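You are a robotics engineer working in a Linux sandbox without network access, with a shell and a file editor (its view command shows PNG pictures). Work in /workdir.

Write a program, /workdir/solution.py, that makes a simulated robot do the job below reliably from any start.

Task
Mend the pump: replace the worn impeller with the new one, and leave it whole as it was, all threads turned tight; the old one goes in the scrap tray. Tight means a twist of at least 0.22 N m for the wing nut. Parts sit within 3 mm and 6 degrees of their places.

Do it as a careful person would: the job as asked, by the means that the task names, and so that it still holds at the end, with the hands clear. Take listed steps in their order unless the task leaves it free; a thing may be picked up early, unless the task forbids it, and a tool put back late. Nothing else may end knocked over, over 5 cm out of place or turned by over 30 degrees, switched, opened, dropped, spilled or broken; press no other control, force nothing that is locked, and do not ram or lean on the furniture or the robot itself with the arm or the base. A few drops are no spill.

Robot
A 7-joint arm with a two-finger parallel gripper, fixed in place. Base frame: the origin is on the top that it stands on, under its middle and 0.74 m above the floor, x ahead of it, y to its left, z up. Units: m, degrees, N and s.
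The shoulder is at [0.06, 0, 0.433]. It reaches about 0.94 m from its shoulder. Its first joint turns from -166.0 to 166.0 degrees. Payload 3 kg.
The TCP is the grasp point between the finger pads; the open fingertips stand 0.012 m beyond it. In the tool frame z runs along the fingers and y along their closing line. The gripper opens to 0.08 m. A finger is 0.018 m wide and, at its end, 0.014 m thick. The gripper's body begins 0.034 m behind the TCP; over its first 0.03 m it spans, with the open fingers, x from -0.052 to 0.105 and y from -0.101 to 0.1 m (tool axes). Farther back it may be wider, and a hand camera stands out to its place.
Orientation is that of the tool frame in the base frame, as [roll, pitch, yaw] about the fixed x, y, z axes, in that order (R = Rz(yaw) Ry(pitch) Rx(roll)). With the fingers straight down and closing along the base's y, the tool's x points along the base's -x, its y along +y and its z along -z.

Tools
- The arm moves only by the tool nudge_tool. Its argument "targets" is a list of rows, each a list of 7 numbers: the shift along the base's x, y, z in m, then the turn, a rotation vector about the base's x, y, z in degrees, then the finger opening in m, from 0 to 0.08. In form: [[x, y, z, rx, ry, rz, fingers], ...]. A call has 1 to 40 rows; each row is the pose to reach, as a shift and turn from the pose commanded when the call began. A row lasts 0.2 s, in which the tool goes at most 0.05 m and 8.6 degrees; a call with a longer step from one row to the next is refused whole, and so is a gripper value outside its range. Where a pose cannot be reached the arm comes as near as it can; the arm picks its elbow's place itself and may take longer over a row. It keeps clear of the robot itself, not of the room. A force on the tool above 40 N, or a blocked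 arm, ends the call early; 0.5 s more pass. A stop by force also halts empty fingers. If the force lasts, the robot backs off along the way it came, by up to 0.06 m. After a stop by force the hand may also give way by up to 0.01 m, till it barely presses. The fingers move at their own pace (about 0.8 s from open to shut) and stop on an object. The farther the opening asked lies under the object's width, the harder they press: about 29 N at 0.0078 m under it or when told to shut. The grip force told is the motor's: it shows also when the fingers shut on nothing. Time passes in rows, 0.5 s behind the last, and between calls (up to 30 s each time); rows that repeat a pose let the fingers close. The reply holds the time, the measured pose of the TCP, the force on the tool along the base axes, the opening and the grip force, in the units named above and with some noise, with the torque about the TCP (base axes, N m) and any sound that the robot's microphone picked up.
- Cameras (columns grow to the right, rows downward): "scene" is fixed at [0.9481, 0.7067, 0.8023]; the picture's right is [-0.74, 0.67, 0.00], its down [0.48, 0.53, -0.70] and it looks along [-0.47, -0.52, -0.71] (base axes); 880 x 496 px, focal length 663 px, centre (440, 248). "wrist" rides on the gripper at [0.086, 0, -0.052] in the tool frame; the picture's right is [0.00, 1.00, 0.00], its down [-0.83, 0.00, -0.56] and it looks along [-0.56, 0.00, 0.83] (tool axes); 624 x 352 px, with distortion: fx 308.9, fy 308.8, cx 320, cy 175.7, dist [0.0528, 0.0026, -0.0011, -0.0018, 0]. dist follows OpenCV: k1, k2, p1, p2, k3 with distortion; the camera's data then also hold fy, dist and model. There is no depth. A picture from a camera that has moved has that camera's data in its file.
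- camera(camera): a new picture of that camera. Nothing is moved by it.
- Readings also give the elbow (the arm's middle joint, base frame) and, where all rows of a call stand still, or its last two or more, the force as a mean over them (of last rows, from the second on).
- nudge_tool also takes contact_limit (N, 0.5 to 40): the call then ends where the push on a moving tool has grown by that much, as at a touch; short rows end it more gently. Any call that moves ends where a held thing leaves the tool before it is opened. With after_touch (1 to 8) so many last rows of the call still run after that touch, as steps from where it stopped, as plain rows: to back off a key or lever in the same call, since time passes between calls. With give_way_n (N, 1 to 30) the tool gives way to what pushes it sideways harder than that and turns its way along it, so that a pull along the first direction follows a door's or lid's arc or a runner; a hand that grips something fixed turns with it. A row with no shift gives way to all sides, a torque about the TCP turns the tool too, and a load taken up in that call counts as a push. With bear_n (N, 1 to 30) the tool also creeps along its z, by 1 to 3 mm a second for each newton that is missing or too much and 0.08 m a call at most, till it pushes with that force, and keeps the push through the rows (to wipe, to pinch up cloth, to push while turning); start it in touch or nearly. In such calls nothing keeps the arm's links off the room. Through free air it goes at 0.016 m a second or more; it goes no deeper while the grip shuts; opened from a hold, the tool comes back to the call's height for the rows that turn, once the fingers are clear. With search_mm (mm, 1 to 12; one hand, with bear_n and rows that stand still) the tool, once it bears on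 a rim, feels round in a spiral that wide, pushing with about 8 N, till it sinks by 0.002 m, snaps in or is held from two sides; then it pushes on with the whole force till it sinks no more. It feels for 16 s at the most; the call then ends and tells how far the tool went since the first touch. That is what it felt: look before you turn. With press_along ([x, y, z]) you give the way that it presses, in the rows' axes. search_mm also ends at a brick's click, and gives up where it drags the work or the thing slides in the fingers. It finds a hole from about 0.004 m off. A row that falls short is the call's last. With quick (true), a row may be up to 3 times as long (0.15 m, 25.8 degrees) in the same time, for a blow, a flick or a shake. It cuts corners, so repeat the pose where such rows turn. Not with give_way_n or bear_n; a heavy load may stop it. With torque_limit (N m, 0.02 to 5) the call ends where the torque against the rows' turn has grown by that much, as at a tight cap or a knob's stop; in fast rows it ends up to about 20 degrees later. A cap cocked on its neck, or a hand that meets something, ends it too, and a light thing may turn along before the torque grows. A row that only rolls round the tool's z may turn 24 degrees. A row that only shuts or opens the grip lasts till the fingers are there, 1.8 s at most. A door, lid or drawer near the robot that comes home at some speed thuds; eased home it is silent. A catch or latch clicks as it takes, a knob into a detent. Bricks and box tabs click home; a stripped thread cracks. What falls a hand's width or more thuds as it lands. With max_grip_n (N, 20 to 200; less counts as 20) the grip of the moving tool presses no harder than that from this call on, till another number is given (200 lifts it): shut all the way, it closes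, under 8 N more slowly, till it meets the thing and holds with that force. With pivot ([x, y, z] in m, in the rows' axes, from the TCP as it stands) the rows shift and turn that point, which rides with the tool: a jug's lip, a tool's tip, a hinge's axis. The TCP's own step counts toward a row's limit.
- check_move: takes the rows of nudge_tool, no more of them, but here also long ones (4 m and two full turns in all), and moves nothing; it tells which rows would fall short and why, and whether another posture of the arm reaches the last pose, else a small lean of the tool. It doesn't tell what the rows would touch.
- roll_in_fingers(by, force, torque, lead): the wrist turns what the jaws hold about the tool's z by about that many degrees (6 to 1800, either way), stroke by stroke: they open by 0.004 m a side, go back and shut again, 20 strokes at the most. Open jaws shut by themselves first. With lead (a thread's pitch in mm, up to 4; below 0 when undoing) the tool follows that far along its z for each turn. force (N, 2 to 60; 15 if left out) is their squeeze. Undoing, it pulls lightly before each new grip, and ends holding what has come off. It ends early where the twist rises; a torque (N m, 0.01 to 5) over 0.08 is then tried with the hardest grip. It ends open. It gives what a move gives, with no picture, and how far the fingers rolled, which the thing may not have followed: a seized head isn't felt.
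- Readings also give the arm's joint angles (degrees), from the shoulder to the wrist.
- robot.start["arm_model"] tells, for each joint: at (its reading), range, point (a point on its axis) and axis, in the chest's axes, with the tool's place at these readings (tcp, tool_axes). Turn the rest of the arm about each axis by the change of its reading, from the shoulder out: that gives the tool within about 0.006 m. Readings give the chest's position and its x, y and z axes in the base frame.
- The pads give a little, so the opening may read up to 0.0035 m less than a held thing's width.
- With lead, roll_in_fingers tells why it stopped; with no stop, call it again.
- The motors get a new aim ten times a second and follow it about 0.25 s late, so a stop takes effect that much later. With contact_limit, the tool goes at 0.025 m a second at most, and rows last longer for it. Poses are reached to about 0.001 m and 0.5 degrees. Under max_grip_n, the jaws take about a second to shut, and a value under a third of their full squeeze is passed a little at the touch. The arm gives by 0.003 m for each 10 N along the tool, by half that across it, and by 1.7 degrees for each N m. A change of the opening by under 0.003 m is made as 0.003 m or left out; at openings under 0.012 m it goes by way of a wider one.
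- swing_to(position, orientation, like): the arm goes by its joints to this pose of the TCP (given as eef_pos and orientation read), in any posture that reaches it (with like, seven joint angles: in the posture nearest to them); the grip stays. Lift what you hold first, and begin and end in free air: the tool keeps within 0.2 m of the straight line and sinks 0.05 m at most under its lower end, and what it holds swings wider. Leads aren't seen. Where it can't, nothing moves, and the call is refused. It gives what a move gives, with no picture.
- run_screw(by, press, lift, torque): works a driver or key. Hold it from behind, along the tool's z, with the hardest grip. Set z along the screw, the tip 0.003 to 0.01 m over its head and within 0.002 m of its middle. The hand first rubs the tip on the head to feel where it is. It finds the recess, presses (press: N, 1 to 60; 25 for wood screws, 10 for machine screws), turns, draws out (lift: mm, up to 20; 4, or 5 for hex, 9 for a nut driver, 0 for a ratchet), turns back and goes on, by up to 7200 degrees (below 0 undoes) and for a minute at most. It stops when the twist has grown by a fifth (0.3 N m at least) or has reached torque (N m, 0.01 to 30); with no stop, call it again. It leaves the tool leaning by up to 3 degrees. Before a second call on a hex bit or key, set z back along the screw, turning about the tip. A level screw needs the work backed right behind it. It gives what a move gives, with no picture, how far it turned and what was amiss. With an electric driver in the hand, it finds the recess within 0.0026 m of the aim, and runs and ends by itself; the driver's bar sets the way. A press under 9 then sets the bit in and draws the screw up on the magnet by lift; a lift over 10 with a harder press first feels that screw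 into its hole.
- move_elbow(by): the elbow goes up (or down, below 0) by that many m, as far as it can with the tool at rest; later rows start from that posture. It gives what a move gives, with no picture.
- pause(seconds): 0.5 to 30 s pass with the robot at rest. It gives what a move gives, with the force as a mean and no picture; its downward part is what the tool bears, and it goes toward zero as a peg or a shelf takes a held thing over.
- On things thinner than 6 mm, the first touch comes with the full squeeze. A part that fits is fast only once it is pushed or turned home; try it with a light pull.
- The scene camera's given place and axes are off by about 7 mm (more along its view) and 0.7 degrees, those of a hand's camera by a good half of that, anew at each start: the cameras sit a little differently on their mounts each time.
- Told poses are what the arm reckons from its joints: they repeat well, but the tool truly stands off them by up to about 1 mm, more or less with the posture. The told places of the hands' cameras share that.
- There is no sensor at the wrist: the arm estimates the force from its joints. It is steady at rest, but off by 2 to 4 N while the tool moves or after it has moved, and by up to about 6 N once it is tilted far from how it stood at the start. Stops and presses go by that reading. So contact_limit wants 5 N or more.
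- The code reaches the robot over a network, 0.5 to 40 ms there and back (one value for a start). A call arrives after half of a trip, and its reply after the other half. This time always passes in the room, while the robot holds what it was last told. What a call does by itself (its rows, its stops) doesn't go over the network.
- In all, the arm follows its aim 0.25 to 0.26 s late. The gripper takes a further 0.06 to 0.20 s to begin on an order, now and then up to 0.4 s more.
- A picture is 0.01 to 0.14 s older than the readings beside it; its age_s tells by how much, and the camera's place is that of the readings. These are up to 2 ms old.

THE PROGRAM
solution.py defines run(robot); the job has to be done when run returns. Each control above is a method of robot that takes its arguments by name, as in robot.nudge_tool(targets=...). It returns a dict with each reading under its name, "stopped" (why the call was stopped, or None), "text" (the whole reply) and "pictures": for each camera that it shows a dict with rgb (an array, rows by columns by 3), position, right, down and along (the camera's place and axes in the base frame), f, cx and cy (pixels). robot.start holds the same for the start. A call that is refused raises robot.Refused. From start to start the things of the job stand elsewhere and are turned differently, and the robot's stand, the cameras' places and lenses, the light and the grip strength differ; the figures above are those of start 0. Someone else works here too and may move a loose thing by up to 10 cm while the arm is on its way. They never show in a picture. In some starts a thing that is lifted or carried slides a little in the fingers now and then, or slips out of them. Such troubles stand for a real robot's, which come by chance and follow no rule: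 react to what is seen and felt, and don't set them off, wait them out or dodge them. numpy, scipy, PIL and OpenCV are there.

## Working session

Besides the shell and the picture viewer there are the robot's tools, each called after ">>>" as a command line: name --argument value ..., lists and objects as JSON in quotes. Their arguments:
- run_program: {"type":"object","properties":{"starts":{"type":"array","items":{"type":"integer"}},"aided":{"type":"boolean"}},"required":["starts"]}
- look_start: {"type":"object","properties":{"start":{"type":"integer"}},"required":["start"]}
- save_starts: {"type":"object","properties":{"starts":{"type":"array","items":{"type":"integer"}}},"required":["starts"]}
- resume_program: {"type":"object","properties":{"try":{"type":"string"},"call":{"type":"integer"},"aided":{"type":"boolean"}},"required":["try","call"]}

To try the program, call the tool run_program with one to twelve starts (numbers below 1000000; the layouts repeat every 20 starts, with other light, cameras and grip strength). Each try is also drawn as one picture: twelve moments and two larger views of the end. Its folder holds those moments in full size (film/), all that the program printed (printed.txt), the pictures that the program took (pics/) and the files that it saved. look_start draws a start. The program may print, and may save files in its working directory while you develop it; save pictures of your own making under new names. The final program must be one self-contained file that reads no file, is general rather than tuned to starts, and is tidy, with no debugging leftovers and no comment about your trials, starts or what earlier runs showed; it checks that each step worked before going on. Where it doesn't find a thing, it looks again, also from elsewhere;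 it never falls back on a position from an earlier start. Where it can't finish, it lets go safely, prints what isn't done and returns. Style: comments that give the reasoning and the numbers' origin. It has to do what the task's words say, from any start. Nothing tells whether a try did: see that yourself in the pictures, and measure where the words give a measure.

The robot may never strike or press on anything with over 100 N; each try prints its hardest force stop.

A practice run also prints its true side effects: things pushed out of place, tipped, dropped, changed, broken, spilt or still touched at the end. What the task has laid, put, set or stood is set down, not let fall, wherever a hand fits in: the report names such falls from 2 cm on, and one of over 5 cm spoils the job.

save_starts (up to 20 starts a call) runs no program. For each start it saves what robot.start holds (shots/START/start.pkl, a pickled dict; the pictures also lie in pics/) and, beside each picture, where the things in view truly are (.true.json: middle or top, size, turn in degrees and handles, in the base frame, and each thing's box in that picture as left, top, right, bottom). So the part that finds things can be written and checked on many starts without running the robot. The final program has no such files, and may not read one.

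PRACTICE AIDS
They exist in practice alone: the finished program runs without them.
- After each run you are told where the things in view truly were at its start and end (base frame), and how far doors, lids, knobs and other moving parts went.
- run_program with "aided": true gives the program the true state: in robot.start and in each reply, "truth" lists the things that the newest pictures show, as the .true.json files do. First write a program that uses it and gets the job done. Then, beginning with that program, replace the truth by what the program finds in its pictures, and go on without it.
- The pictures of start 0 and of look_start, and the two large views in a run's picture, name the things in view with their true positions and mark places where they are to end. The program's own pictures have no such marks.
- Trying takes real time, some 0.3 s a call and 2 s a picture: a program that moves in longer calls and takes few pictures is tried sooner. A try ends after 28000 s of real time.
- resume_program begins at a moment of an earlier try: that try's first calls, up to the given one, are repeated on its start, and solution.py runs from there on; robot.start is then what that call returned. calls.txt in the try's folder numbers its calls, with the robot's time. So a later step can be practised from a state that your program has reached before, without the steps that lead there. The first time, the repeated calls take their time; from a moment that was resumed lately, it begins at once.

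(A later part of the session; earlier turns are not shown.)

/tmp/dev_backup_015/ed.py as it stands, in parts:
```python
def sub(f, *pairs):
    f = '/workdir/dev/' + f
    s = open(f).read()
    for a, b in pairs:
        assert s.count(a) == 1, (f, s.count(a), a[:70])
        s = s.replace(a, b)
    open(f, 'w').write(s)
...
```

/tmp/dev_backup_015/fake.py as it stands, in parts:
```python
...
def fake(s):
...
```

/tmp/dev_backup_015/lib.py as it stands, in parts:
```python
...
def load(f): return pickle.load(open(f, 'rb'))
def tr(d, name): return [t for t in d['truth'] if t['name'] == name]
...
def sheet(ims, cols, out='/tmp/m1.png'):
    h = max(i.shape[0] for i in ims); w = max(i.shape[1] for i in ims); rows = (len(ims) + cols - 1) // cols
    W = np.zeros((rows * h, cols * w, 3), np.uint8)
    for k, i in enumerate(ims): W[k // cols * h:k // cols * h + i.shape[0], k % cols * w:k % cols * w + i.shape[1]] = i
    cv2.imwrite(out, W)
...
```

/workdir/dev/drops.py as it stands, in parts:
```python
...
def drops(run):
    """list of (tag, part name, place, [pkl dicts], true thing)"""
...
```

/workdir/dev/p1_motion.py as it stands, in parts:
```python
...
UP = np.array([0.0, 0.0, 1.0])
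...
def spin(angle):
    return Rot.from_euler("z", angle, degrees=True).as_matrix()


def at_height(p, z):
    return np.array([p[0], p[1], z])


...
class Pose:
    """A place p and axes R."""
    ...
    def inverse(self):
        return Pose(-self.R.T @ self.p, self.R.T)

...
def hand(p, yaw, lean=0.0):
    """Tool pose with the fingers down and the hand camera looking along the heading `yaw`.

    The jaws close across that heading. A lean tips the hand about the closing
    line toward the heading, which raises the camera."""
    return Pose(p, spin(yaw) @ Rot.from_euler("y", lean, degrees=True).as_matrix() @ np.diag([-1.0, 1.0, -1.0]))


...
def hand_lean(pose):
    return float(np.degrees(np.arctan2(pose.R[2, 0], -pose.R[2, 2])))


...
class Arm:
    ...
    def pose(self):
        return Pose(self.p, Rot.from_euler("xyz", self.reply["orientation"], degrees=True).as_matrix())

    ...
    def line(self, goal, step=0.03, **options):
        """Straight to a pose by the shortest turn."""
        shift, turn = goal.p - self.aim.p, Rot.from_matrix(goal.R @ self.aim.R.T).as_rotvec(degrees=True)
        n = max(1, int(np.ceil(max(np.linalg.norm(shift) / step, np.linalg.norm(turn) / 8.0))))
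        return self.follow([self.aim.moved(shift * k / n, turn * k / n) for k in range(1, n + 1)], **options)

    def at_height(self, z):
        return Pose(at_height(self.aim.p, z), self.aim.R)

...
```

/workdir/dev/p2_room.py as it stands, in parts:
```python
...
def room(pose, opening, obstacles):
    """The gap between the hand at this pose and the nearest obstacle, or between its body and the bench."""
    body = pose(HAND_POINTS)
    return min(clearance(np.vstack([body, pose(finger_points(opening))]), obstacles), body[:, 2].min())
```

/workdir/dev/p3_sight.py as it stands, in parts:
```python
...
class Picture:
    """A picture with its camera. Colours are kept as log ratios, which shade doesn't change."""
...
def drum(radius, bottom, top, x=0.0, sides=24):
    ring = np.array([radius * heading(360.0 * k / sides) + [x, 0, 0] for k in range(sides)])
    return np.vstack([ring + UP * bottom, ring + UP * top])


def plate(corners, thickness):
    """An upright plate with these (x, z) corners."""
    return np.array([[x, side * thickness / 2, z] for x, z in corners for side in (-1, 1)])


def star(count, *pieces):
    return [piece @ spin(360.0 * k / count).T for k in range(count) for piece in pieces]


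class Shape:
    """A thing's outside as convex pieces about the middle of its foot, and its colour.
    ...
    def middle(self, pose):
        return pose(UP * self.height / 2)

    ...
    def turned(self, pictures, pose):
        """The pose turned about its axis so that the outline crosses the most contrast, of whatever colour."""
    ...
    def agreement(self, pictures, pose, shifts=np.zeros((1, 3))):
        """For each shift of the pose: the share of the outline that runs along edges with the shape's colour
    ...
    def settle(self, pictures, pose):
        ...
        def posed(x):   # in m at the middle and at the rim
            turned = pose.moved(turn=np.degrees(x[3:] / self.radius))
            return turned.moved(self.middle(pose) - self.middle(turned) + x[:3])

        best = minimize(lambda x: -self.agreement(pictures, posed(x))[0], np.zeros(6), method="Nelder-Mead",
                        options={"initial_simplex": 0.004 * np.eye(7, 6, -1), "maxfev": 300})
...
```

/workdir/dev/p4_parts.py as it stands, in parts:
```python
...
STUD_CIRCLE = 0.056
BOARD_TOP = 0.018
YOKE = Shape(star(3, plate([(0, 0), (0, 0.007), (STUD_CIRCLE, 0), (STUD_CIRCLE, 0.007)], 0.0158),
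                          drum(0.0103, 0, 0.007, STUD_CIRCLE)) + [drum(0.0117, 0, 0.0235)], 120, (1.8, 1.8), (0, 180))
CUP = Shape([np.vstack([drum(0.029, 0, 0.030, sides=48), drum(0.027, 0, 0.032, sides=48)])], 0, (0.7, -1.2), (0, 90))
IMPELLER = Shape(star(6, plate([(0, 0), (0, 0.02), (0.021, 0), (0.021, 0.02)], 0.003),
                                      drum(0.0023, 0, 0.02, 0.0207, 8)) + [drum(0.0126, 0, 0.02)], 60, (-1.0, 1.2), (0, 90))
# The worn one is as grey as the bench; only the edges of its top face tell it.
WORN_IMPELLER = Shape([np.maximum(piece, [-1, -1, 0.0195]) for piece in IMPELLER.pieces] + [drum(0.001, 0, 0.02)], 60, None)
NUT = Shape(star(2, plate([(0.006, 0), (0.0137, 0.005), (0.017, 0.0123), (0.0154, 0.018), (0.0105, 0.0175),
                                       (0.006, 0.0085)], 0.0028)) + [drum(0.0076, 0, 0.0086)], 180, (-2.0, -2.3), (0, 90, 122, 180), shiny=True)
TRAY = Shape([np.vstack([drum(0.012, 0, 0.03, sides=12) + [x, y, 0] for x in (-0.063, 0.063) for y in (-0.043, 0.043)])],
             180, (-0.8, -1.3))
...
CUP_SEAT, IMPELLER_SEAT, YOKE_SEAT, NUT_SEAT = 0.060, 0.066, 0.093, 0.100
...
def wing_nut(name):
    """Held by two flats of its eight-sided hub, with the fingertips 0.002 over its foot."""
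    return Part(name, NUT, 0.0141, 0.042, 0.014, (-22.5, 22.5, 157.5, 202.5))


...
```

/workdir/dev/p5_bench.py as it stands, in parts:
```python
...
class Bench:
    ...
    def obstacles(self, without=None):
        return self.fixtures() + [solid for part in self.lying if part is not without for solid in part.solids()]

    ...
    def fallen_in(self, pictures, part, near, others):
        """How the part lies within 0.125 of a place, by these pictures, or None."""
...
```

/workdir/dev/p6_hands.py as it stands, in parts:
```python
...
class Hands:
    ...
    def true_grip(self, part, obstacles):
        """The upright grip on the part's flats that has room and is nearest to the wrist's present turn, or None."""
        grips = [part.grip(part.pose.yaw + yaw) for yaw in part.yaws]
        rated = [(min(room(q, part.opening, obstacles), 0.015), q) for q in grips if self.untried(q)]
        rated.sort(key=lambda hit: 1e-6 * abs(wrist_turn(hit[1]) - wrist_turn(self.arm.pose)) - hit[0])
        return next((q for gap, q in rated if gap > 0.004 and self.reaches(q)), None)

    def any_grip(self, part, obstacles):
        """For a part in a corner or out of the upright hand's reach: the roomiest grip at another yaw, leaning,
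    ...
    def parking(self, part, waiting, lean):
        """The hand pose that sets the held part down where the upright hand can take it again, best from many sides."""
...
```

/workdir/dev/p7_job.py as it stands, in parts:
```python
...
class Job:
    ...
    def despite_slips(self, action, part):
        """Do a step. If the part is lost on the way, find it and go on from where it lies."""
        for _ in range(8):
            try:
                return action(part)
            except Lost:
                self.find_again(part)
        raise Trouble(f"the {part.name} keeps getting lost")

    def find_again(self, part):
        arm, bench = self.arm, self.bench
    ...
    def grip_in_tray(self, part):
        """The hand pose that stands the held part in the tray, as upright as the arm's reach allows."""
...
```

```bash
cd /workdir/dev && cat build.sh lib.py fake.py ed.py lg.py; echo ------; cat /tmp/t2.py; echo ------; cat /tmp/fall.py; echo -----; cat drops.py; echo ----; cat x_drop.py; python -m pyflakes ../solution.py 2>&1 | head
```

```text
#!/bin/sh
cd /workdir && cat dev/p[1-9]_*.py $1 dev/hooks.py > solution.py && python -c "import ast;ast.parse(open('solution.py').read())" && python -m pyflakes solution.py 2>/dev/null | head; wc -l solution.py
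import glob, os, pickle, json
for _f in sorted(glob.glob('/workdir/dev/p[1-9]_*.py')): exec(compile(open(_f).read(), _f, 'exec'))
def load(f): return pickle.load(open(f, 'rb'))
def tr(d, name): return [t for t in d['truth'] if t['name'] == name]
def true_pump(truth):
    c = [t for t in truth if t['name'] == 'impeller cup'][0]
    return Pose(at_height(c['centre'], 0), spin(c['yaw'] - 180))
def draw(pic, items, sc=3, crop=None):
    im = cv2.resize(np.ascontiguousarray(pic.rgb[..., ::-1]), None, fx=sc, fy=sc, interpolation=cv2.INTER_CUBIC)
    allp = []
    for shape, pose in items:
        pts, _ = shape.outline(pic, pose); uv = (pic.project(pose(pts)) + 0.5) * sc - 0.5; allp.append(uv)
        for u in uv: cv2.circle(im, tuple(np.round(u).astype(int)), 1, (0, 255, 0), -1)
        for u in (shape.edges(pic, pose, 2)[2] + 0.5) * sc - 0.5: cv2.circle(im, tuple(np.round(u).astype(int)), 1, (255, 0, 255), -1)
    if crop:
        c = np.vstack(allp); c = (c.min(0) + c.max(0)) / 2 if len(c) else np.array(im.shape[1::-1]) / 2
        im = cv2.getRectSubPix(im, (crop, crop), tuple(map(float, np.round(c))))
    return im
def sheet(ims, cols, out='/tmp/m1.png'):
    h = max(i.shape[0] for i in ims); w = max(i.shape[1] for i in ims); rows = (len(ims) + cols - 1) // cols
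    W = np.zeros((rows * h, cols * w, 3), np.uint8)
    for k, i in enumerate(ims): W[k // cols * h:k // cols * h + i.shape[0], k % cols * w:k % cols * w + i.shape[1]] = i
    cv2.imwrite(out, W)
def cal010(s):
    d=load(f'/workdir/runs/010_start{s}/over0.pkl'); P=true_pump(d['truth']); pic=Picture(d['pic'])
    pics=[pic]+[Picture(load(f'/workdir/runs/010_start{s}/cal{k}.pkl')['pic'],white=pic.white) for k in range(4)]
    q0,_=YOKE.fit(pics[:1],Pose(at_height(P.p,0.093),spin(P.yaw+30)))
    m,q,qual=calibrate(pics,YOKE,q0)
    return m,pic.white,P,q,pics
def survey_of(run):
    fs=sorted(glob.glob(f'/workdir/runs/{run}/c*.pkl')); ds=[load(f) for f in fs[:14]]
    k=[i for i,d in enumerate(ds) if 'survey' in d['where'] and 'find_pump' not in d['where']][:9]
    P=true_pump(ds[k[0]]['truth']); w=Picture(ds[0]['pic']).white
    pics=[Picture(ds[i]['pic'],white=w) for i in k]
    q0,_=YOKE.fit(pics[:4],Pose(at_height(P.p,0.093),spin(P.yaw+30)))
    m,q,share=calibrate(pics,YOKE,q0)
    return m,w,P,q,pics,[ds[i] for i in k],share
exec(open('/workdir/dev/lib.py').read())
LEAF,_p,_R=load('/workdir/dev/leaf.pkl')
class FakeRobot:
    def __init__(s,st): s.start=st
def fake(s):
    st=load(f'/workdir/shots/{s}/start.pkl')
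    t=json.load(open(glob.glob(f'/workdir/shots/{s}/pics/*scene.true.json')[0])); t=t if isinstance(t,list) else t.get('things',t)
    P=true_pump(t); n=[x for x in t if x['name']=='new impeller'][0]
    j=Job(FakeRobot(st)); b=j.bench; b.pump=P; b.tray.pose=P@Pose([0.33,-0.02,0])
    j.new.pose=Pose(at_height(n['centre'],0),spin(n['yaw'])); b.lying=[b.tray,j.new]
    if s in LEAF:
        face=Pose(at_height(LEAF[s][0],0),spin(LEAF[s][1]))@Pose(_p,_R); b.furniture.append(box(face,(-0.245,0.245),(-0.25,0.003),(-0.2,0.3))); j.face=face
    else: j.face=None
    return j
def sub(f, *pairs):
    f = '/workdir/dev/' + f
    s = open(f).read()
    for a, b in pairs:
        assert s.count(a) == 1, (f, s.count(a), a[:70])
        s = s.replace(a, b)
    open(f, 'w').write(s)
def between(f, a, b, new):
    f = '/workdir/dev/' + f
    s = open(f).read(); i = s.index(a); j = s.index(b, i) if b else len(s)
    open(f, 'w').write(s[:i] + new + s[j:])
import sys,re
# lg.py run from to : compact view of a log
run,a,b=sys.argv[1],int(sys.argv[2]),int(sys.argv[3]); pat=sys.argv[4] if len(sys.argv)>4 else None
n=0
for l in open(f'/workdir/runs/{run}/log.txt'):
    m=re.match(r'(\d+) ',l)
    if m: n=int(m.group(1))
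    if not a<=n<=b: continue
    l=l.rstrip()
    l=re.sub(r'stops so far: \d+, the hardest at \d+ N','',l); l=re.sub(r'; the commanded pose.*?(got|one)','',l)
    l=l.replace('the force on the tool changed by as much as was asked','TOUCH').replace('stopped in row ','@').replace('<g<','<').replace("{'contact_limit': 7}",'').replace('np.float64','').replace('the torque grew by the amount asked','TORQUE').replace('wrist picture<','')
    if pat and not re.search(pat,l): continue
    print(l[:int(sys.argv[5]) if len(sys.argv)>5 else 210])
------
exec(open('/workdir/dev/fake.py').read())
import time
ims=[]
for s in range(20):
    j=fake(s); b=j.bench; P=b.pump; H=j.hands
    im=np.full((260,360,3),255,np.uint8); f=lambda p:tuple(int(v) for v in (P.inverse()(p)[:2]*[500,-500]+[130,100]))
    cv2.rectangle(im,f(P([-0.1,-0.07,0])),f(P([0.1,0.07,0])),(0,100,200)); cv2.rectangle(im,f(P([0.255,-0.075,0])),f(P([0.405,0.035,0])),(0,200,200))
    cv2.line(im,f(P([-0.3,0.165,0])),f(P([0.5,0.165,0])),(0,0,0))
    if j.face: cv2.line(im,f(j.face([-0.21,0,0])),f(j.face([0.21,0,0])),(99,99,99))
    cv2.circle(im,f(j.new.pose.p),11,(255,0,0),-1); t0=time.time(); note=[]
    parts=[*j.nuts,j.yoke,j.cup]
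    def put(p,wait,col):
        p.in_hand=Pose([0,0,p.grip_z])
        g=H.parking(p,wait); p.pose=Pose(at_height(g.p,0),spin(hand_yaw(g)-list(p.yaws)[0])); b.lying.append(p); cv2.circle(im,f(p.pose.p),int(p.shape.radius*500),col,2)
    for k,p in enumerate(parts):
        if p is j.yoke: b.clamped=False
        put(p,[q for q in (j.yoke,j.cup) if q is not p and q not in b.lying],([(0,150,0)]*3+[(0,0,255),(0,128,255)])[k])
    ob=b.obstacles(without=j.new); g=H.true_grip(j.new,ob)
    if g is None:
        try: g,o=H.any_grip(j.new,ob); note.append('any: lean %.0f open %.3f room %.3f'%(hand_lean(g),o,room(g,o,ob)))
        except Trouble: note.append('NO GRIP')
    b.lying.remove(j.new); put(j.new,(),(255,0,0)); ok=0; y0=j.new.pose.yaw
    for y in (-10,0,10):
        j.new.pose=Pose(j.new.pose.p,spin(y0+y)); ok+=H.true_grip(j.new,b.obstacles(without=j.new)) is not None
    b.lying.remove(j.new)
    try: g=j.grip_in_tray(); note.append('tray lean %.0f'%hand_lean(g))
    except Trouble: note.append('NO TRAY')
    print(s,'regrasp ok',ok,'/6',[H.true_grip(p,b.obstacles(without=p)) is not None for p in parts].count(False),'untrue',note,'%.1fs'%(time.time()-t0))
    cv2.putText(im,str(s),(5,250),0,0.6,(0,0,0)); ims.append(im)
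sheet(ims,5)
------
exec(open('/workdir/dev/lib.py').read())
import time,sys
A=load('/tmp/drops.pkl'); cal=load('/tmp/cal016.pkl')
IMPELLER=Shape([np.c_[p[:,:2],np.maximum(p[:,2],0.0195)] for p in IMPELLER.pieces]+[drum(0.001,0,0.02,sides=3)],60,None)
def grain(pic):
    if not hasattr(pic,'_g'):
        gx,gy=cv2.Sobel(pic.logs,-1,1,0)/8,cv2.Sobel(pic.logs,-1,0,1)/8
        xx,yy,xy=(gx*gx).mean(-1),(gy*gy).mean(-1),(gx*gy).mean(-1)
        pic._g=cv2.GaussianBlur(np.dstack([xx-yy,2*xy])/(xx+yy+0.03**2)[...,None],(0,0),0.8)
    return pic._g
def agreement(S,pic,pose,shifts,colour):
    pts,n=S.outline(pic,pose)
    if len(pts)<20: return np.zeros(len(shifts))
    m=S.middle(pose); uv=pic.project(pose(pts))+(pic.project(m+shifts)-pic.project(m))[:,None]
    v=sample(grain(pic),uv); s=v[...,0]*(n[:,0]**2-n[:,1]**2)+v[...,1]*2*n[:,0]*n[:,1]
    if colour:
        if not hasattr(pic,'_l'): pic._l=S.likeness(pic)
        s=s*np.clip(sample(pic._l,uv-1.5*n)/0.5,0,1)
    return (s*pic.shows(uv)).mean(1)
def scan(S,pics,places,tilts,colour):
    g=np.arange(-0.025,0.0251,0.0017); shifts=np.array([[x,y,0] for x in g for y in g]); hits=[]
    for place in places:
        if colour:
            ok=0
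            for q in pics:
                if not hasattr(q,'_l'): q._l=S.likeness(q)
                uv=q.project((place+UP*S.height/2+shifts)[None]); ok+=((sample(q._l,uv)>0.6)&q.shows(uv)).sum()>12
            if ok<2: continue
        for tilt in tilts:
            period=360 if tilt%180 else S.period
            best=(0,None)
            for yaw in np.arange(0,period,np.clip(0.2/S.radius,4,15)) if period else [0]:
                pose=S.resting(place,yaw,tilt); sc=np.sort([agreement(S,q,pose,shifts,colour) for q in pics],axis=0)[-2:].mean(0)
                k=np.argmax(sc)
                if sc[k]>best[0]: best=(sc[k],pose.moved(shifts[k]))
            if best[1]: hits.append(best)
    return sorted(hits,key=lambda h:-h[0])
def settle(S,pics,pose,colour):
    Z=np.zeros((1,3)); f=lambda p:np.sort([agreement(S,q,p,Z,colour)[0] for q in pics])[-2:].mean()
    best=f(pose)
    for size in (2,1,0.5):
        for _ in range(12):
            m=S.middle(pose); turn=np.degrees(0.001/S.radius)
            c=[pose.moved(s*size*0.001*e) for e in np.eye(3) for s in(-1,1)]
            for e in np.eye(3):
                for s in(-1,1):
                    p=pose.moved(turn=s*size*turn*e); c.append(p.moved(m-S.middle(p)))
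            v=[f(p) for p in c]
            if max(v)<=best: break
            best,pose=max(v),c[int(np.argmax(v))]
    return best,pose
def one(d):
    S={'nut':NUT,'yoke':YOKE,'cup':CUP,'impeller':IMPELLER}[d['name'].split()[-1]]; colour=S is not IMPELLER
    mp,mR,w,qp,qR=cal[d['run']]; pics=[Picture(x['pic'],Pose(mp,mR),w) for x in d['ds']]; P=d['P']; B=P.inverse()
    t=time.time(); near=np.array(d['true']['centre']) if d['true'] else d['place']; near=near+[0.013,0.02,0]
    cells=[at_height(near,0)+[x,y,0] for x in np.arange(-0.1,0.11,0.05) for y in np.arange(-0.1,0.11,0.05)]
    places=[]
    for c in cells:
        x,y,_=np.abs(B(c))
        if x>0.075 or y>0.045: places.append(c)
        if x<0.125 and y<0.095: places.append(c+UP*0.018)
        if np.hypot(x,y)<0.07: places+= [c+UP*z for z in ((0.066,0.081) if S is IMPELLER else (0.06,0.1) if S is not YOKE else (0.093,0.111))]
    hits=scan(S,pics,places,S.tilts,colour); t1=time.time()-t
    others=[np.array(x['centre']) for e in d['ds'] for x in tr(e,'wing nut') if d['true'] and np.linalg.norm(np.array(x['centre'])-d['true']['centre'])>0.004] if S is NUT else []
    hits=[h for h in hits if all(np.linalg.norm(S.middle(h[1])-o)>0.012 for o in others)]
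    res=sorted([(*settle(S,pics,h[1],colour),h[0]) for h in hits[:6]],key=lambda h:-h[0])
    out='%s %s %s true %s %.0f+%.0fs'%(d['run'][9:],d['tag'],d['name'].split()[-1],d['true'] and (d['true']['centre'],d['true']['tilt']),t1,time.time()-t-t1)
    u=[]
    for h in res:
        if all(np.linalg.norm(h[1].p-k[1].p)>0.012 or abs(h[1].tilt-k[1].tilt)>20 for k in u): u.append(h)
    for h in u[:2]: out+=' | %.2f(%.2f) %s t%.0f'%(h[0],h[2],np.round(S.middle(h[1])*1000-(np.array(d['true']['centre'])*1000 if d['true'] else 0)).astype(int),h[1].tilt)
    return out
if __name__=='__main__':
    from multiprocessing import Pool
    cv2.setNumThreads(1)
    D=[d for d in A if sys.argv[1] in d['name'] and (d['tag']=='path' or 'imp' in d['name'])]
    with Pool(2) as p:
        for o in p.imap(one,D): print(o,flush=True)
-----
exec(open('/workdir/dev/lib.py').read())
import re
def drops(run):
    """list of (tag, part name, place, [pkl dicts], true thing)"""
    out=[]; cur=None; known=[]; P=None
    for l in open(f'/workdir/runs/{run}/log.txt'):
        m=re.match(r'\s+>> DROP (\w+) (.*?) (\[.*?\])',l)
        if m: cur=dict(tag=m.group(1),name=m.group(2),place=np.array(eval(m.group(3)))/1000,ds=[],run=run)
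        m=re.match(r'(\d+) PIC',l)
        if m:
            d=load(f'/workdir/runs/{run}/c{int(m.group(1)):04d}.pkl'); d['n']=int(m.group(1))
            if P is None and tr(d,'impeller cup'): P=true_pump(d['truth'])
            if cur is not None: cur['ds'].append(d)
        if '>> END' in l:
            nm={'nut':'wing nut','yoke':'clamp yoke','cup':'impeller cup','impeller':'worn impeller'}[cur['name'].split()[-1]]
            c=[t for d in cur['ds'] for t in tr(d,nm)]
            if nm=='wing nut':
                c=[t for t in c if not any(np.linalg.norm(np.array(t['centre'])-k)<0.002 for k in known) and abs(t['centre'][2]-0.109)>0.001]
            cur['true']=min(c,key=lambda t:flat_distance(t['centre'],cur['place'])) if c else None
            if c and nm=='wing nut' and cur['tag']=='path' or c and nm=='wing nut' and cur['true']['centre'][2]<0.1: known.append(np.array(cur['true']['centre']))
            cur['P']=P; out.append(cur); cur=None
    return out
if __name__=='__main__':
    A=[d for s in range(12) for d in drops(f'016_start{s}')]
    for d in sorted(A,key=lambda d:(d['name'].split()[-1],d['tag'])):
        t=d['true']; B=d['P'].inverse()
        print(d['run'][9:],d['ds'][0]['n'] if d['ds'] else None,len(d['ds']),d['tag'],d['name'].split()[-1],np.round(B(d['place'])*1000).astype(int),'->',None if t is None else (np.round(B(t['centre'])*1000).astype(int).tolist(),'tilt',t['tilt']))
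    print(A[0]['true'])
----


def run(robot):
    job = Job(robot); job.look_round()
    arm, bench, hands = job.arm, job.bench, job.hands
    rng = np.random.default_rng(int(abs(bench.pump.p[0] * 1e7)) % 100000)
    def views(tag, part, place):
        arm.jaws(0.08); arm.rise(0.2)
        log('   >> DROP', tag, part.name, np.round(place * 1000).tolist(), 'pumpframe', np.round(bench.pump.inverse()(place) * 1000).tolist())
        for turn in (0, 90, 170):
            pose = view(at_height(place, 0.03), 0.25, bearing(place) + turn, 20)
            if arm.kinematics.reaches(pose) and room(pose, 0.08, bench.obstacles()) > 0.01:
                bench.go(pose, pose.p[2]); bench.picture()
        log('   >> END')
    def over_seat(part):
        arm.carrying = False
        arm.line(arm.at_height(arm.aim.p[2] + rng.uniform(0.012, 0.045)), 0.004)
        z = arm.p.copy(); last = arm.pose @ part.in_hand
        arm.jaws(part.width + 0.004); arm.shift(rest=3)
        views('seat', part, z)
    def mid_path(part, goal, back=False):
        arm.carrying = False
        arm.rise(TRAVEL_Z); path = arm.arc(goal, TRAVEL_Z)
        far = [k for k, q in enumerate(path) if flat_distance(q.p, bench.pump.p) < 0.14] or [0]
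        k = far[rng.integers(len(far))] if rng.random() < 0.75 else rng.integers(len(path))
        k = max(k - 1, 0)
        rows = [[*(q.p - arm.aim.p), *Rot.from_matrix(q.R @ arm.aim.R.T).as_rotvec(degrees=True), 0.0 if i < k else min(part.width + 0.012, 0.08)] for i, q in enumerate(path)][:k + 4]
        arm.opening = rows[-1][-1] = min(part.width + 0.012, 0.08)
        arm.send(rows + rows[-1:] * 3); part.in_hand = None
        views('path', part, path[min(k + 1, len(path) - 1)].p)
    draw_off = job.draw_off
    seat = bench.pump @ Pose(UP * IMPELLER_SEAT)
    for part in (*job.nuts, job.yoke, job.cup, job.worn):
        try:
            if part is job.worn:
                part.pose = part.seat = job.new.seat = IMPELLER.turned(job.inspect(seat.p), seat)
            job.draw_off = lambda part: None
            job.lift_off(part)
            job.draw_off = draw_off
            if rng.random() < 0.5:
                over_seat(part)
                part.pose = Pose(part.seat.p + UP * 0.006 * (part.shape is NUT), (part.pose if part.shape is not NUT else part.seat).R)
                t = [t for t in robot.truth if t['name'].split()[-1] in part.name and flat_distance(t['centre'], part.seat.p) < 0.02 and t['centre'][2] > 0.06 and ('cup' in t['name']) == (part is job.cup)]
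                if not t or t[0]['tilt'] > 10: continue
                if part.shape is NUT: part.pose = Pose(at_height(part.seat.p, t[0]['centre'][2] - 0.009), spin(t[0]['yaw']))
                job.lift_off(part)
            else:
                draw_off(part)
            goal = job.grip_in_tray() if part is job.worn else hands.parking(part, [q for q in (job.yoke, job.cup) if q is not part])
            mid_path(part, goal)
        except Trouble as e:
            log('   >> TROUBLE', e); part.in_hand = None; arm.jaws(0.08); arm.rise(0.2)
    arm.rise(0.25)
python3.13: No module named pyflakes
```

```bash
cd /workdir/dev && cat > /tmp/t2.py <<'EOF'
exec(open('/workdir/dev/fake.py').read())
import time
ims=[]
def held(p): return hand(UP*p.grip_z, list(p.yaws)[0]).inverse()
for s in range(20):
    j=fake(s); b=j.bench; P=b.pump; H=j.hands
    im=np.full((260,360,3),255,np.uint8); f=lambda p:tuple(int(v) for v in (P.inverse()(p)[:2]*[500,-500]+[130,100]))
    cv2.rectangle(im,f(P([-0.1,-0.07,0])),f(P([0.1,0.07,0])),(0,100,200)); cv2.rectangle(im,f(P([0.255,-0.075,0])),f(P([0.405,0.035,0])),(0,200,200))
    cv2.line(im,f(P([-0.3,0.165,0])),f(P([0.5,0.165,0])),(0,0,0))
    if j.face: cv2.line(im,f(j.face([-0.21,0,0])),f(j.face([0.21,0,0])),(99,99,99))
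    cv2.circle(im,f(j.new.pose.p),11,(255,0,0),-1); t0=time.time(); note=[]
    parts=[*j.nuts,j.yoke,j.cup]
    def put(p,wait,col):
        p.in_hand=held(p)
        g=H.parking(p,wait,0); q=g@p.in_hand; p.pose=Pose(at_height(q.p,0),spin(q.yaw)); b.lying.append(p); cv2.circle(im,f(p.pose.p),int(p.shape.radius*500),col,2)
    try:
        for k,p in enumerate(parts):
            if p is j.yoke: b.clamped=False
            put(p,[q for q in (j.yoke,j.cup) if q is not p and q not in b.lying],([(0,150,0)]*3+[(0,0,255),(0,128,255)])[k])
        ob=b.obstacles(without=j.new); g=H.true_grip(j.new,ob)
        if g is None:
            try: g,o=H.any_grip(j.new,ob); note.append('any: lean %.0f open %.3f room %.3f'%(hand_lean(g),o,room(g,o,ob)))
            except Trouble: note.append('NO GRIP')
        b.lying.remove(j.new); put(j.new,(),(255,0,0)); ok=0; y0=j.new.pose.yaw
        for y in (-10,0,10):
            j.new.pose=Pose(j.new.pose.p,spin(y0+y)); ok+=H.true_grip(j.new,b.obstacles(without=j.new)) is not None
        b.lying.remove(j.new); j.worn.in_hand=held(j.worn)
        try: g=j.grip_in_tray(j.worn); note.append('tray lean %.0f'%hand_lean(g))
        except Trouble: note.append('NO TRAY')
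        print(s,'regrasp ok',ok,'/3',[H.true_grip(p,b.obstacles(without=p)) is not None for p in parts].count(False),'untrue',note,'%.1fs'%(time.time()-t0),flush=True)
    except Trouble as e: print(s,'TROUBLE',e)
    cv2.putText(im,str(s),(5,250),0,0.6,(0,0,0)); ims.append(im)
sheet(ims,5)
EOF
OMP_NUM_THREADS=1 timeout 550 python /tmp/t2.py
```

```text
0 regrasp ok 3 /3 0 untrue ['any: lean 24 open 0.080 room 0.004', 'tray lean 0'] 7.1s
1 regrasp ok 3 /3 0 untrue ['any: lean 24 open 0.056 room 0.014', 'tray lean 0'] 2.8s
2 regrasp ok 3 /3 0 untrue ['any: lean -12 open 0.056 room 0.034', 'tray lean 0'] 5.2s
3 regrasp ok 3 /3 0 untrue ['tray lean 0'] 1.5s
4 regrasp ok 3 /3 0 untrue ['any: lean 36 open 0.056 room 0.011', 'tray lean 0'] 5.5s
5 regrasp ok 3 /3 0 untrue ['any: lean 24 open 0.056 room 0.033', 'tray lean 0'] 6.5s
6 regrasp ok 3 /3 0 untrue ['any: lean 12 open 0.056 room 0.025', 'tray lean 0'] 7.6s
7 regrasp ok 3 /3 1 untrue ['tray lean 0'] 7.1s
8 regrasp ok 3 /3 0 untrue ['any: lean 12 open 0.056 room 0.032', 'tray lean 0'] 2.5s
9 regrasp ok 3 /3 0 untrue ['tray lean 0'] 2.4s
10 regrasp ok 3 /3 1 untrue ['any: lean 12 open 0.056 room 0.028', 'tray lean 0'] 11.9s
11 regrasp ok 3 /3 1 untrue ['any: lean -12 open 0.056 room 0.025', 'tray lean 0'] 6.7s
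12 regrasp ok 3 /3 0 untrue ['any: lean 12 open 0.056 room 0.008', 'tray lean 0'] 8.3s
13 regrasp ok 3 /3 0 untrue ['any: lean -12 open 0.056 room 0.013', 'tray lean 0'] 2.9s
14 regrasp ok 3 /3 0 untrue ['tray lean 0'] 1.3s
15 regrasp ok 3 /3 0 untrue ['any: lean 36 open 0.056 room 0.020', 'tray lean 0'] 11.3s
16 regrasp ok 3 /3 0 untrue ['tray lean 0'] 1.4s
17 regrasp ok 3 /3 1 untrue ['any: lean 12 open 0.056 room 0.019', 'tray lean 0'] 6.0s
18 regrasp ok 3 /3 0 untrue ['any: lean 24 open 0.056 room 0.012', 'tray lean 0'] 2.5s
19 regrasp ok 3 /3 0 untrue ['any: lean 24 open 0.056 room 0.020', 'tray lean 0'] 4.6s
```

```bash
cd /workdir/dev && cat > /tmp/t3.py <<'EOF'
exec(open('/workdir/dev/fake.py').read())
import time,sys
A=load('/tmp/drops.pkl'); cal=load('/tmp/cal016.pkl')
def one(d):
    s=int(d['run'].split('start')[1]); j=fake(s); b=j.bench; P=b.pump=d['P']
    part={'nut':j.nuts[0],'yoke':j.yoke,'cup':j.cup,'impeller':j.worn}[d['name'].split()[-1]]; S=part.shape
    part.seat=P@Pose(UP*{'nut':NUT_SEAT,'yoke':YOKE_SEAT,'cup':CUP_SEAT,'impeller':IMPELLER_SEAT}[d['name'].split()[-1]])
    mp,mR,w,qp,qR=cal[d['run']]; pics=[Picture(x['pic'],Pose(mp,mR),w) for x in d['ds']]
    t=time.time(); near=np.array(d['true']['centre']) if d['true'] else d['place']; near=at_height(near+[0.013,0.02,0],0)
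    others=[b.tray,j.new]
    if S is NUT:
        for o in [np.array(x['centre']) for e in d['ds'] for x in tr(e,'wing nut') if d['true'] and np.linalg.norm(np.array(x['centre'])-d['true']['centre'])>0.004]:
            q=wing_nut('x'); q.pose=Pose(o-UP*0.009); others.append(q)
    pose=b.fallen_in(pics,part,near,others) if len(pics)>1 else None
    out='%s %s %s n%d true %s %.0fs'%(d['run'][9:],d['tag'],d['name'].split()[-1],len(pics),d['true'] and (np.round(P.inverse()(d['true']['centre'])*1000).astype(int).tolist(),d['true']['tilt']),time.time()-t)
    if pose: out+=' | %.2f %s t%.0f'%(S.agreement(pics,pose)[0],np.round(S.middle(pose)*1000-(np.array(d['true']['centre'])*1000 if d['true'] else 0)).astype(int),pose.tilt)
    else: out+=' | NONE'
    return out
if __name__=='__main__':
    from multiprocessing import Pool
    cv2.setNumThreads(1)
    D=sorted([d for d in A if sys.argv[1] in d['name'] and (d['tag']=='path' or 'imp' in d['name'])],key=lambda d:d['name'].split()[-1])
    with Pool(2) as p:
        for o in p.imap(one,D): print(o,flush=True)
EOF
OMP_NUM_THREADS=1 timeout 570 python /tmp/t3.py ''
```

```text
1 path cup n3 true ([133, -96, 24], 162) 17s | 0.74 [  9  -9 -14] t16
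2 path cup n3 true ([48, 22, 92], 46) 35s | 0.54 [0 1 1] t13
3 path cup n3 true None 14s | 0.76 [665 137  18] t12
4 path cup n3 true ([172, -181, 16], 0) 6s | 0.68 [ 1 -1 -2] t10
6 path cup n3 true ([135, -90, 25], 159) 13s | 0.72 [ 2  0 -2] t23
7 path cup n3 true ([265, -60, 16], 180) 5s | 0.60 [0 0 0] t0
9 path cup n2 true None 11s | 0.70 [-20 422   0] t16
10 path cup n3 true None 36s | 0.54 [575  42  15] t39
11 path cup n3 true ([173, -135, 28], 90) 10s | 0.61 [0 1 1] t90
1 path impeller n3 true ([131, -91, 36], 87) 9s | NONE
2 path impeller n3 true ([157, -204, 10], 0) 7s | 0.55 [ 0  0 -1] t2
3 seat impeller n2 true None 10s | 0.62 [429 120  85] t1
4 seat impeller n2 true ([3, -2, 91], 19) 10s | 0.58 [0 0 0] t21
6 path impeller n3 true ([194, -61, 15], 167) 8s | 0.52 [ 1  0 -1] t7
7 path impeller n3 true None 12s | 0.61 [443 548  11] t3
9 seat impeller n2 true None 12s | 0.60 [222 460  91] t3
10 seat impeller n2 true None 10s | 0.61 [481 170  76] t0
11 seat impeller n2 true ([-1, 0, 91], 8) 11s | 0.59 [-1  0  0] t10
11 path impeller n2 true ([349, -46, 14], 0) 6s | 0.55 [-2  0 -3] t7
0 path nut n3 true ([94, 34, 25], 122) 7s | 0.68 [ 0  0 -1] t122
1 path nut n3 true ([87, 20, 27], 0) 6s | 0.53 [1 0 0] t0
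1 path nut n3 true ([66, -51, 25], 122) 21s | 0.64 [ 0 -1 -1] t122
2 path nut n3 true ([164, 65, 9], 0) 13s | 0.58 [1 1 0] t0
2 path nut n3 true ([236, -2, 9], 0) 6s | 0.68 [1 0 0] t0
3 path nut n2 true ([87, 24, 27], 0) 8s | 0.49 [0 0 0] t0
3 path nut n2 true ([202, -67, 9], 0) 6s | 0.76 [0 0 0] t0
4 path nut n3 true ([136, 3, 7], 122) 8s | 0.67 [ 0 -1 -1] t122
4 path nut n3 true ([151, -144, 7], 122) 10s | 0.69 [ 1  0 -1] t122
4 path nut n3 true ([83, -74, 27], 0) 18s | 0.54 [0 0 0] t0
5 path nut n3 true ([49, 28, 115], 0) 15s | 0.48 [-1  0  0] t0
6 path nut n2 true ([48, 28, 115], 0) 17s | 0.57 [0 1 2] t3
7 path nut n3 true ([174, 143, 8], 90) 5s | 0.59 [-1  0  1] t93
7 path nut n2 true ([117, 134, 7], 122) 4s | 0.71 [ 0 -1  0] t128
7 path nut n3 true ([16, -110, 7], 122) 16s | 0.70 [ 0  0 -1] t122
9 path nut n3 true ([90, 43, 27], 0) 13s | 0.49 [0 1 0] t0
9 path nut n3 true ([87, 37, 27], 0) 14s | 0.53 [0 1 0] t0
9 path nut n3 true ([0, -57, 115], 0) 26s | 0.51 [-1  0  1] t1
10 path nut n3 true ([75, 166, 9], 180) 6s | 0.58 [1 1 0] t180
10 path nut n3 true ([66, -41, 27], 0) 26s | 0.54 [1 0 0] t0
11 path nut n2 true ([-56, 96, 9], 0) 8s | 0.45 [-1  0  0] t0
11 path nut n2 true ([-95, 97, 9], 0) 5s | 0.52 [-1  0  3] t7
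11 path nut n2 true ([-38, 25, 110], 0) 9s | 0.49 [-1  0  2] t4
1 path yoke n3 true ([117, -77, 28], 13) 11s | 0.64 [  8  10 -10] t1
2 path yoke n3 true ([116, -126, 12], 0) 8s | 0.81 [13 -8  0] t0
3 path yoke n3 true ([129, -82, 20], 16) 10s | 0.77 [ 6 13  3] t16
4 path yoke n3 true ([178, 153, 12], 180) 11s | 0.74 [ -7 -12   0] t180
6 path yoke n2 true ([-1, -15, 105], 0) 22s | 0.62 [-10  10   0] t0
7 path yoke n3 true ([89, -96, 25], 16) 14s | 0.80 [-9 10  4] t15
8 path yoke n2 true ([7, -18, 124], 0) 20s | 0.64 [ 0 14  0] t1
9 path yoke n3 true ([133, -25, 24], 14) 12s | 0.77 [ 2 14 -4] t13
10 path yoke n3 true ([97, 44, 41], 27) 14s | 0.69 [ 4 13 -8] t27
11 path yoke n3 true ([15, -13, 108], 18) 37s | 0.70 [-1 14  4] t18
```

```bash
cd /workdir/dev && cat > /tmp/e1.py <<'EOF'
exec(open('/workdir/dev/ed.py').read())
sub('p3_sight.py',
("""            turned = pose.moved(turn=np.degrees(x[3:] / self.radius))
            return turned.moved(self.middle(pose) - self.middle(turned) + x[:3])
""","""            turned = pose.moved(turn=np.degrees(x[3:] / self.radius))
            moved = turned.moved(self.middle(pose) - self.middle(turned) + x[:3])
            return moved.moved(UP * max(0.0, -moved(self.corners)[:, 2].min()))   # not into the bench
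"""))
sub('p7_job.py',
("""            except Lost:
                self.find_again(part)
""","""            except Lost:
                if self.arm.carrying:   # it is some other thing that is missing
                    raise
                self.find_again(part)
"""))
sub('p4_parts.py',
("""YOKE = Shape(star(3, plate([(0, 0), (0, 0.007), (STUD_CIRCLE, 0), (STUD_CIRCLE, 0.007)], 0.0158),
                          drum(0.0103, 0, 0.007, STUD_CIRCLE)) + [drum(0.0117, 0, 0.0235)], 120, (1.8, 1.8), (0, 180))
""","""YOKE = Shape(star(3, plate([(0, 0), (0, 0.007), (STUD_CIRCLE, 0), (STUD_CIRCLE, 0.007)], 0.0158),
                  drum(0.0103, 0, 0.007, STUD_CIRCLE)) + [drum(0.0117, 0, 0.0235)], 120, (1.8, 1.8), (0, 180))
"""),
("""                                      drum(0.0023, 0, 0.02, 0.0207, 8)) + [drum(0.0126, 0, 0.02)], 60, (-1.0, 1.2), (0, 90))
""","""                      drum(0.0023, 0, 0.02, 0.0207, 8)) + [drum(0.0126, 0, 0.02)], 60, (-1.0, 1.2), (0, 90))
"""),
("""NUT = Shape(star(2, plate([(0.006, 0), (0.0137, 0.005), (0.017, 0.0123), (0.0154, 0.018), (0.0105, 0.0175),
                                       (0.006, 0.0085)], 0.0028)) + [drum(0.0076, 0, 0.0086)], 180, (-2.0, -2.3), (0, 90, 122, 180), shiny=True)
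""","""NUT = Shape(star(2, plate([(0.006, 0), (0.0137, 0.005), (0.017, 0.0123), (0.0154, 0.018), (0.0105, 0.0175), (0.006, 0.0085)],
                          0.0028)) + [drum(0.0076, 0, 0.0086)], 180, (-2.0, -2.3), (0, 90, 122, 180), shiny=True)
"""))
EOF
python /tmp/e1.py && ./build.sh
```

```text
1715 solution.py
```

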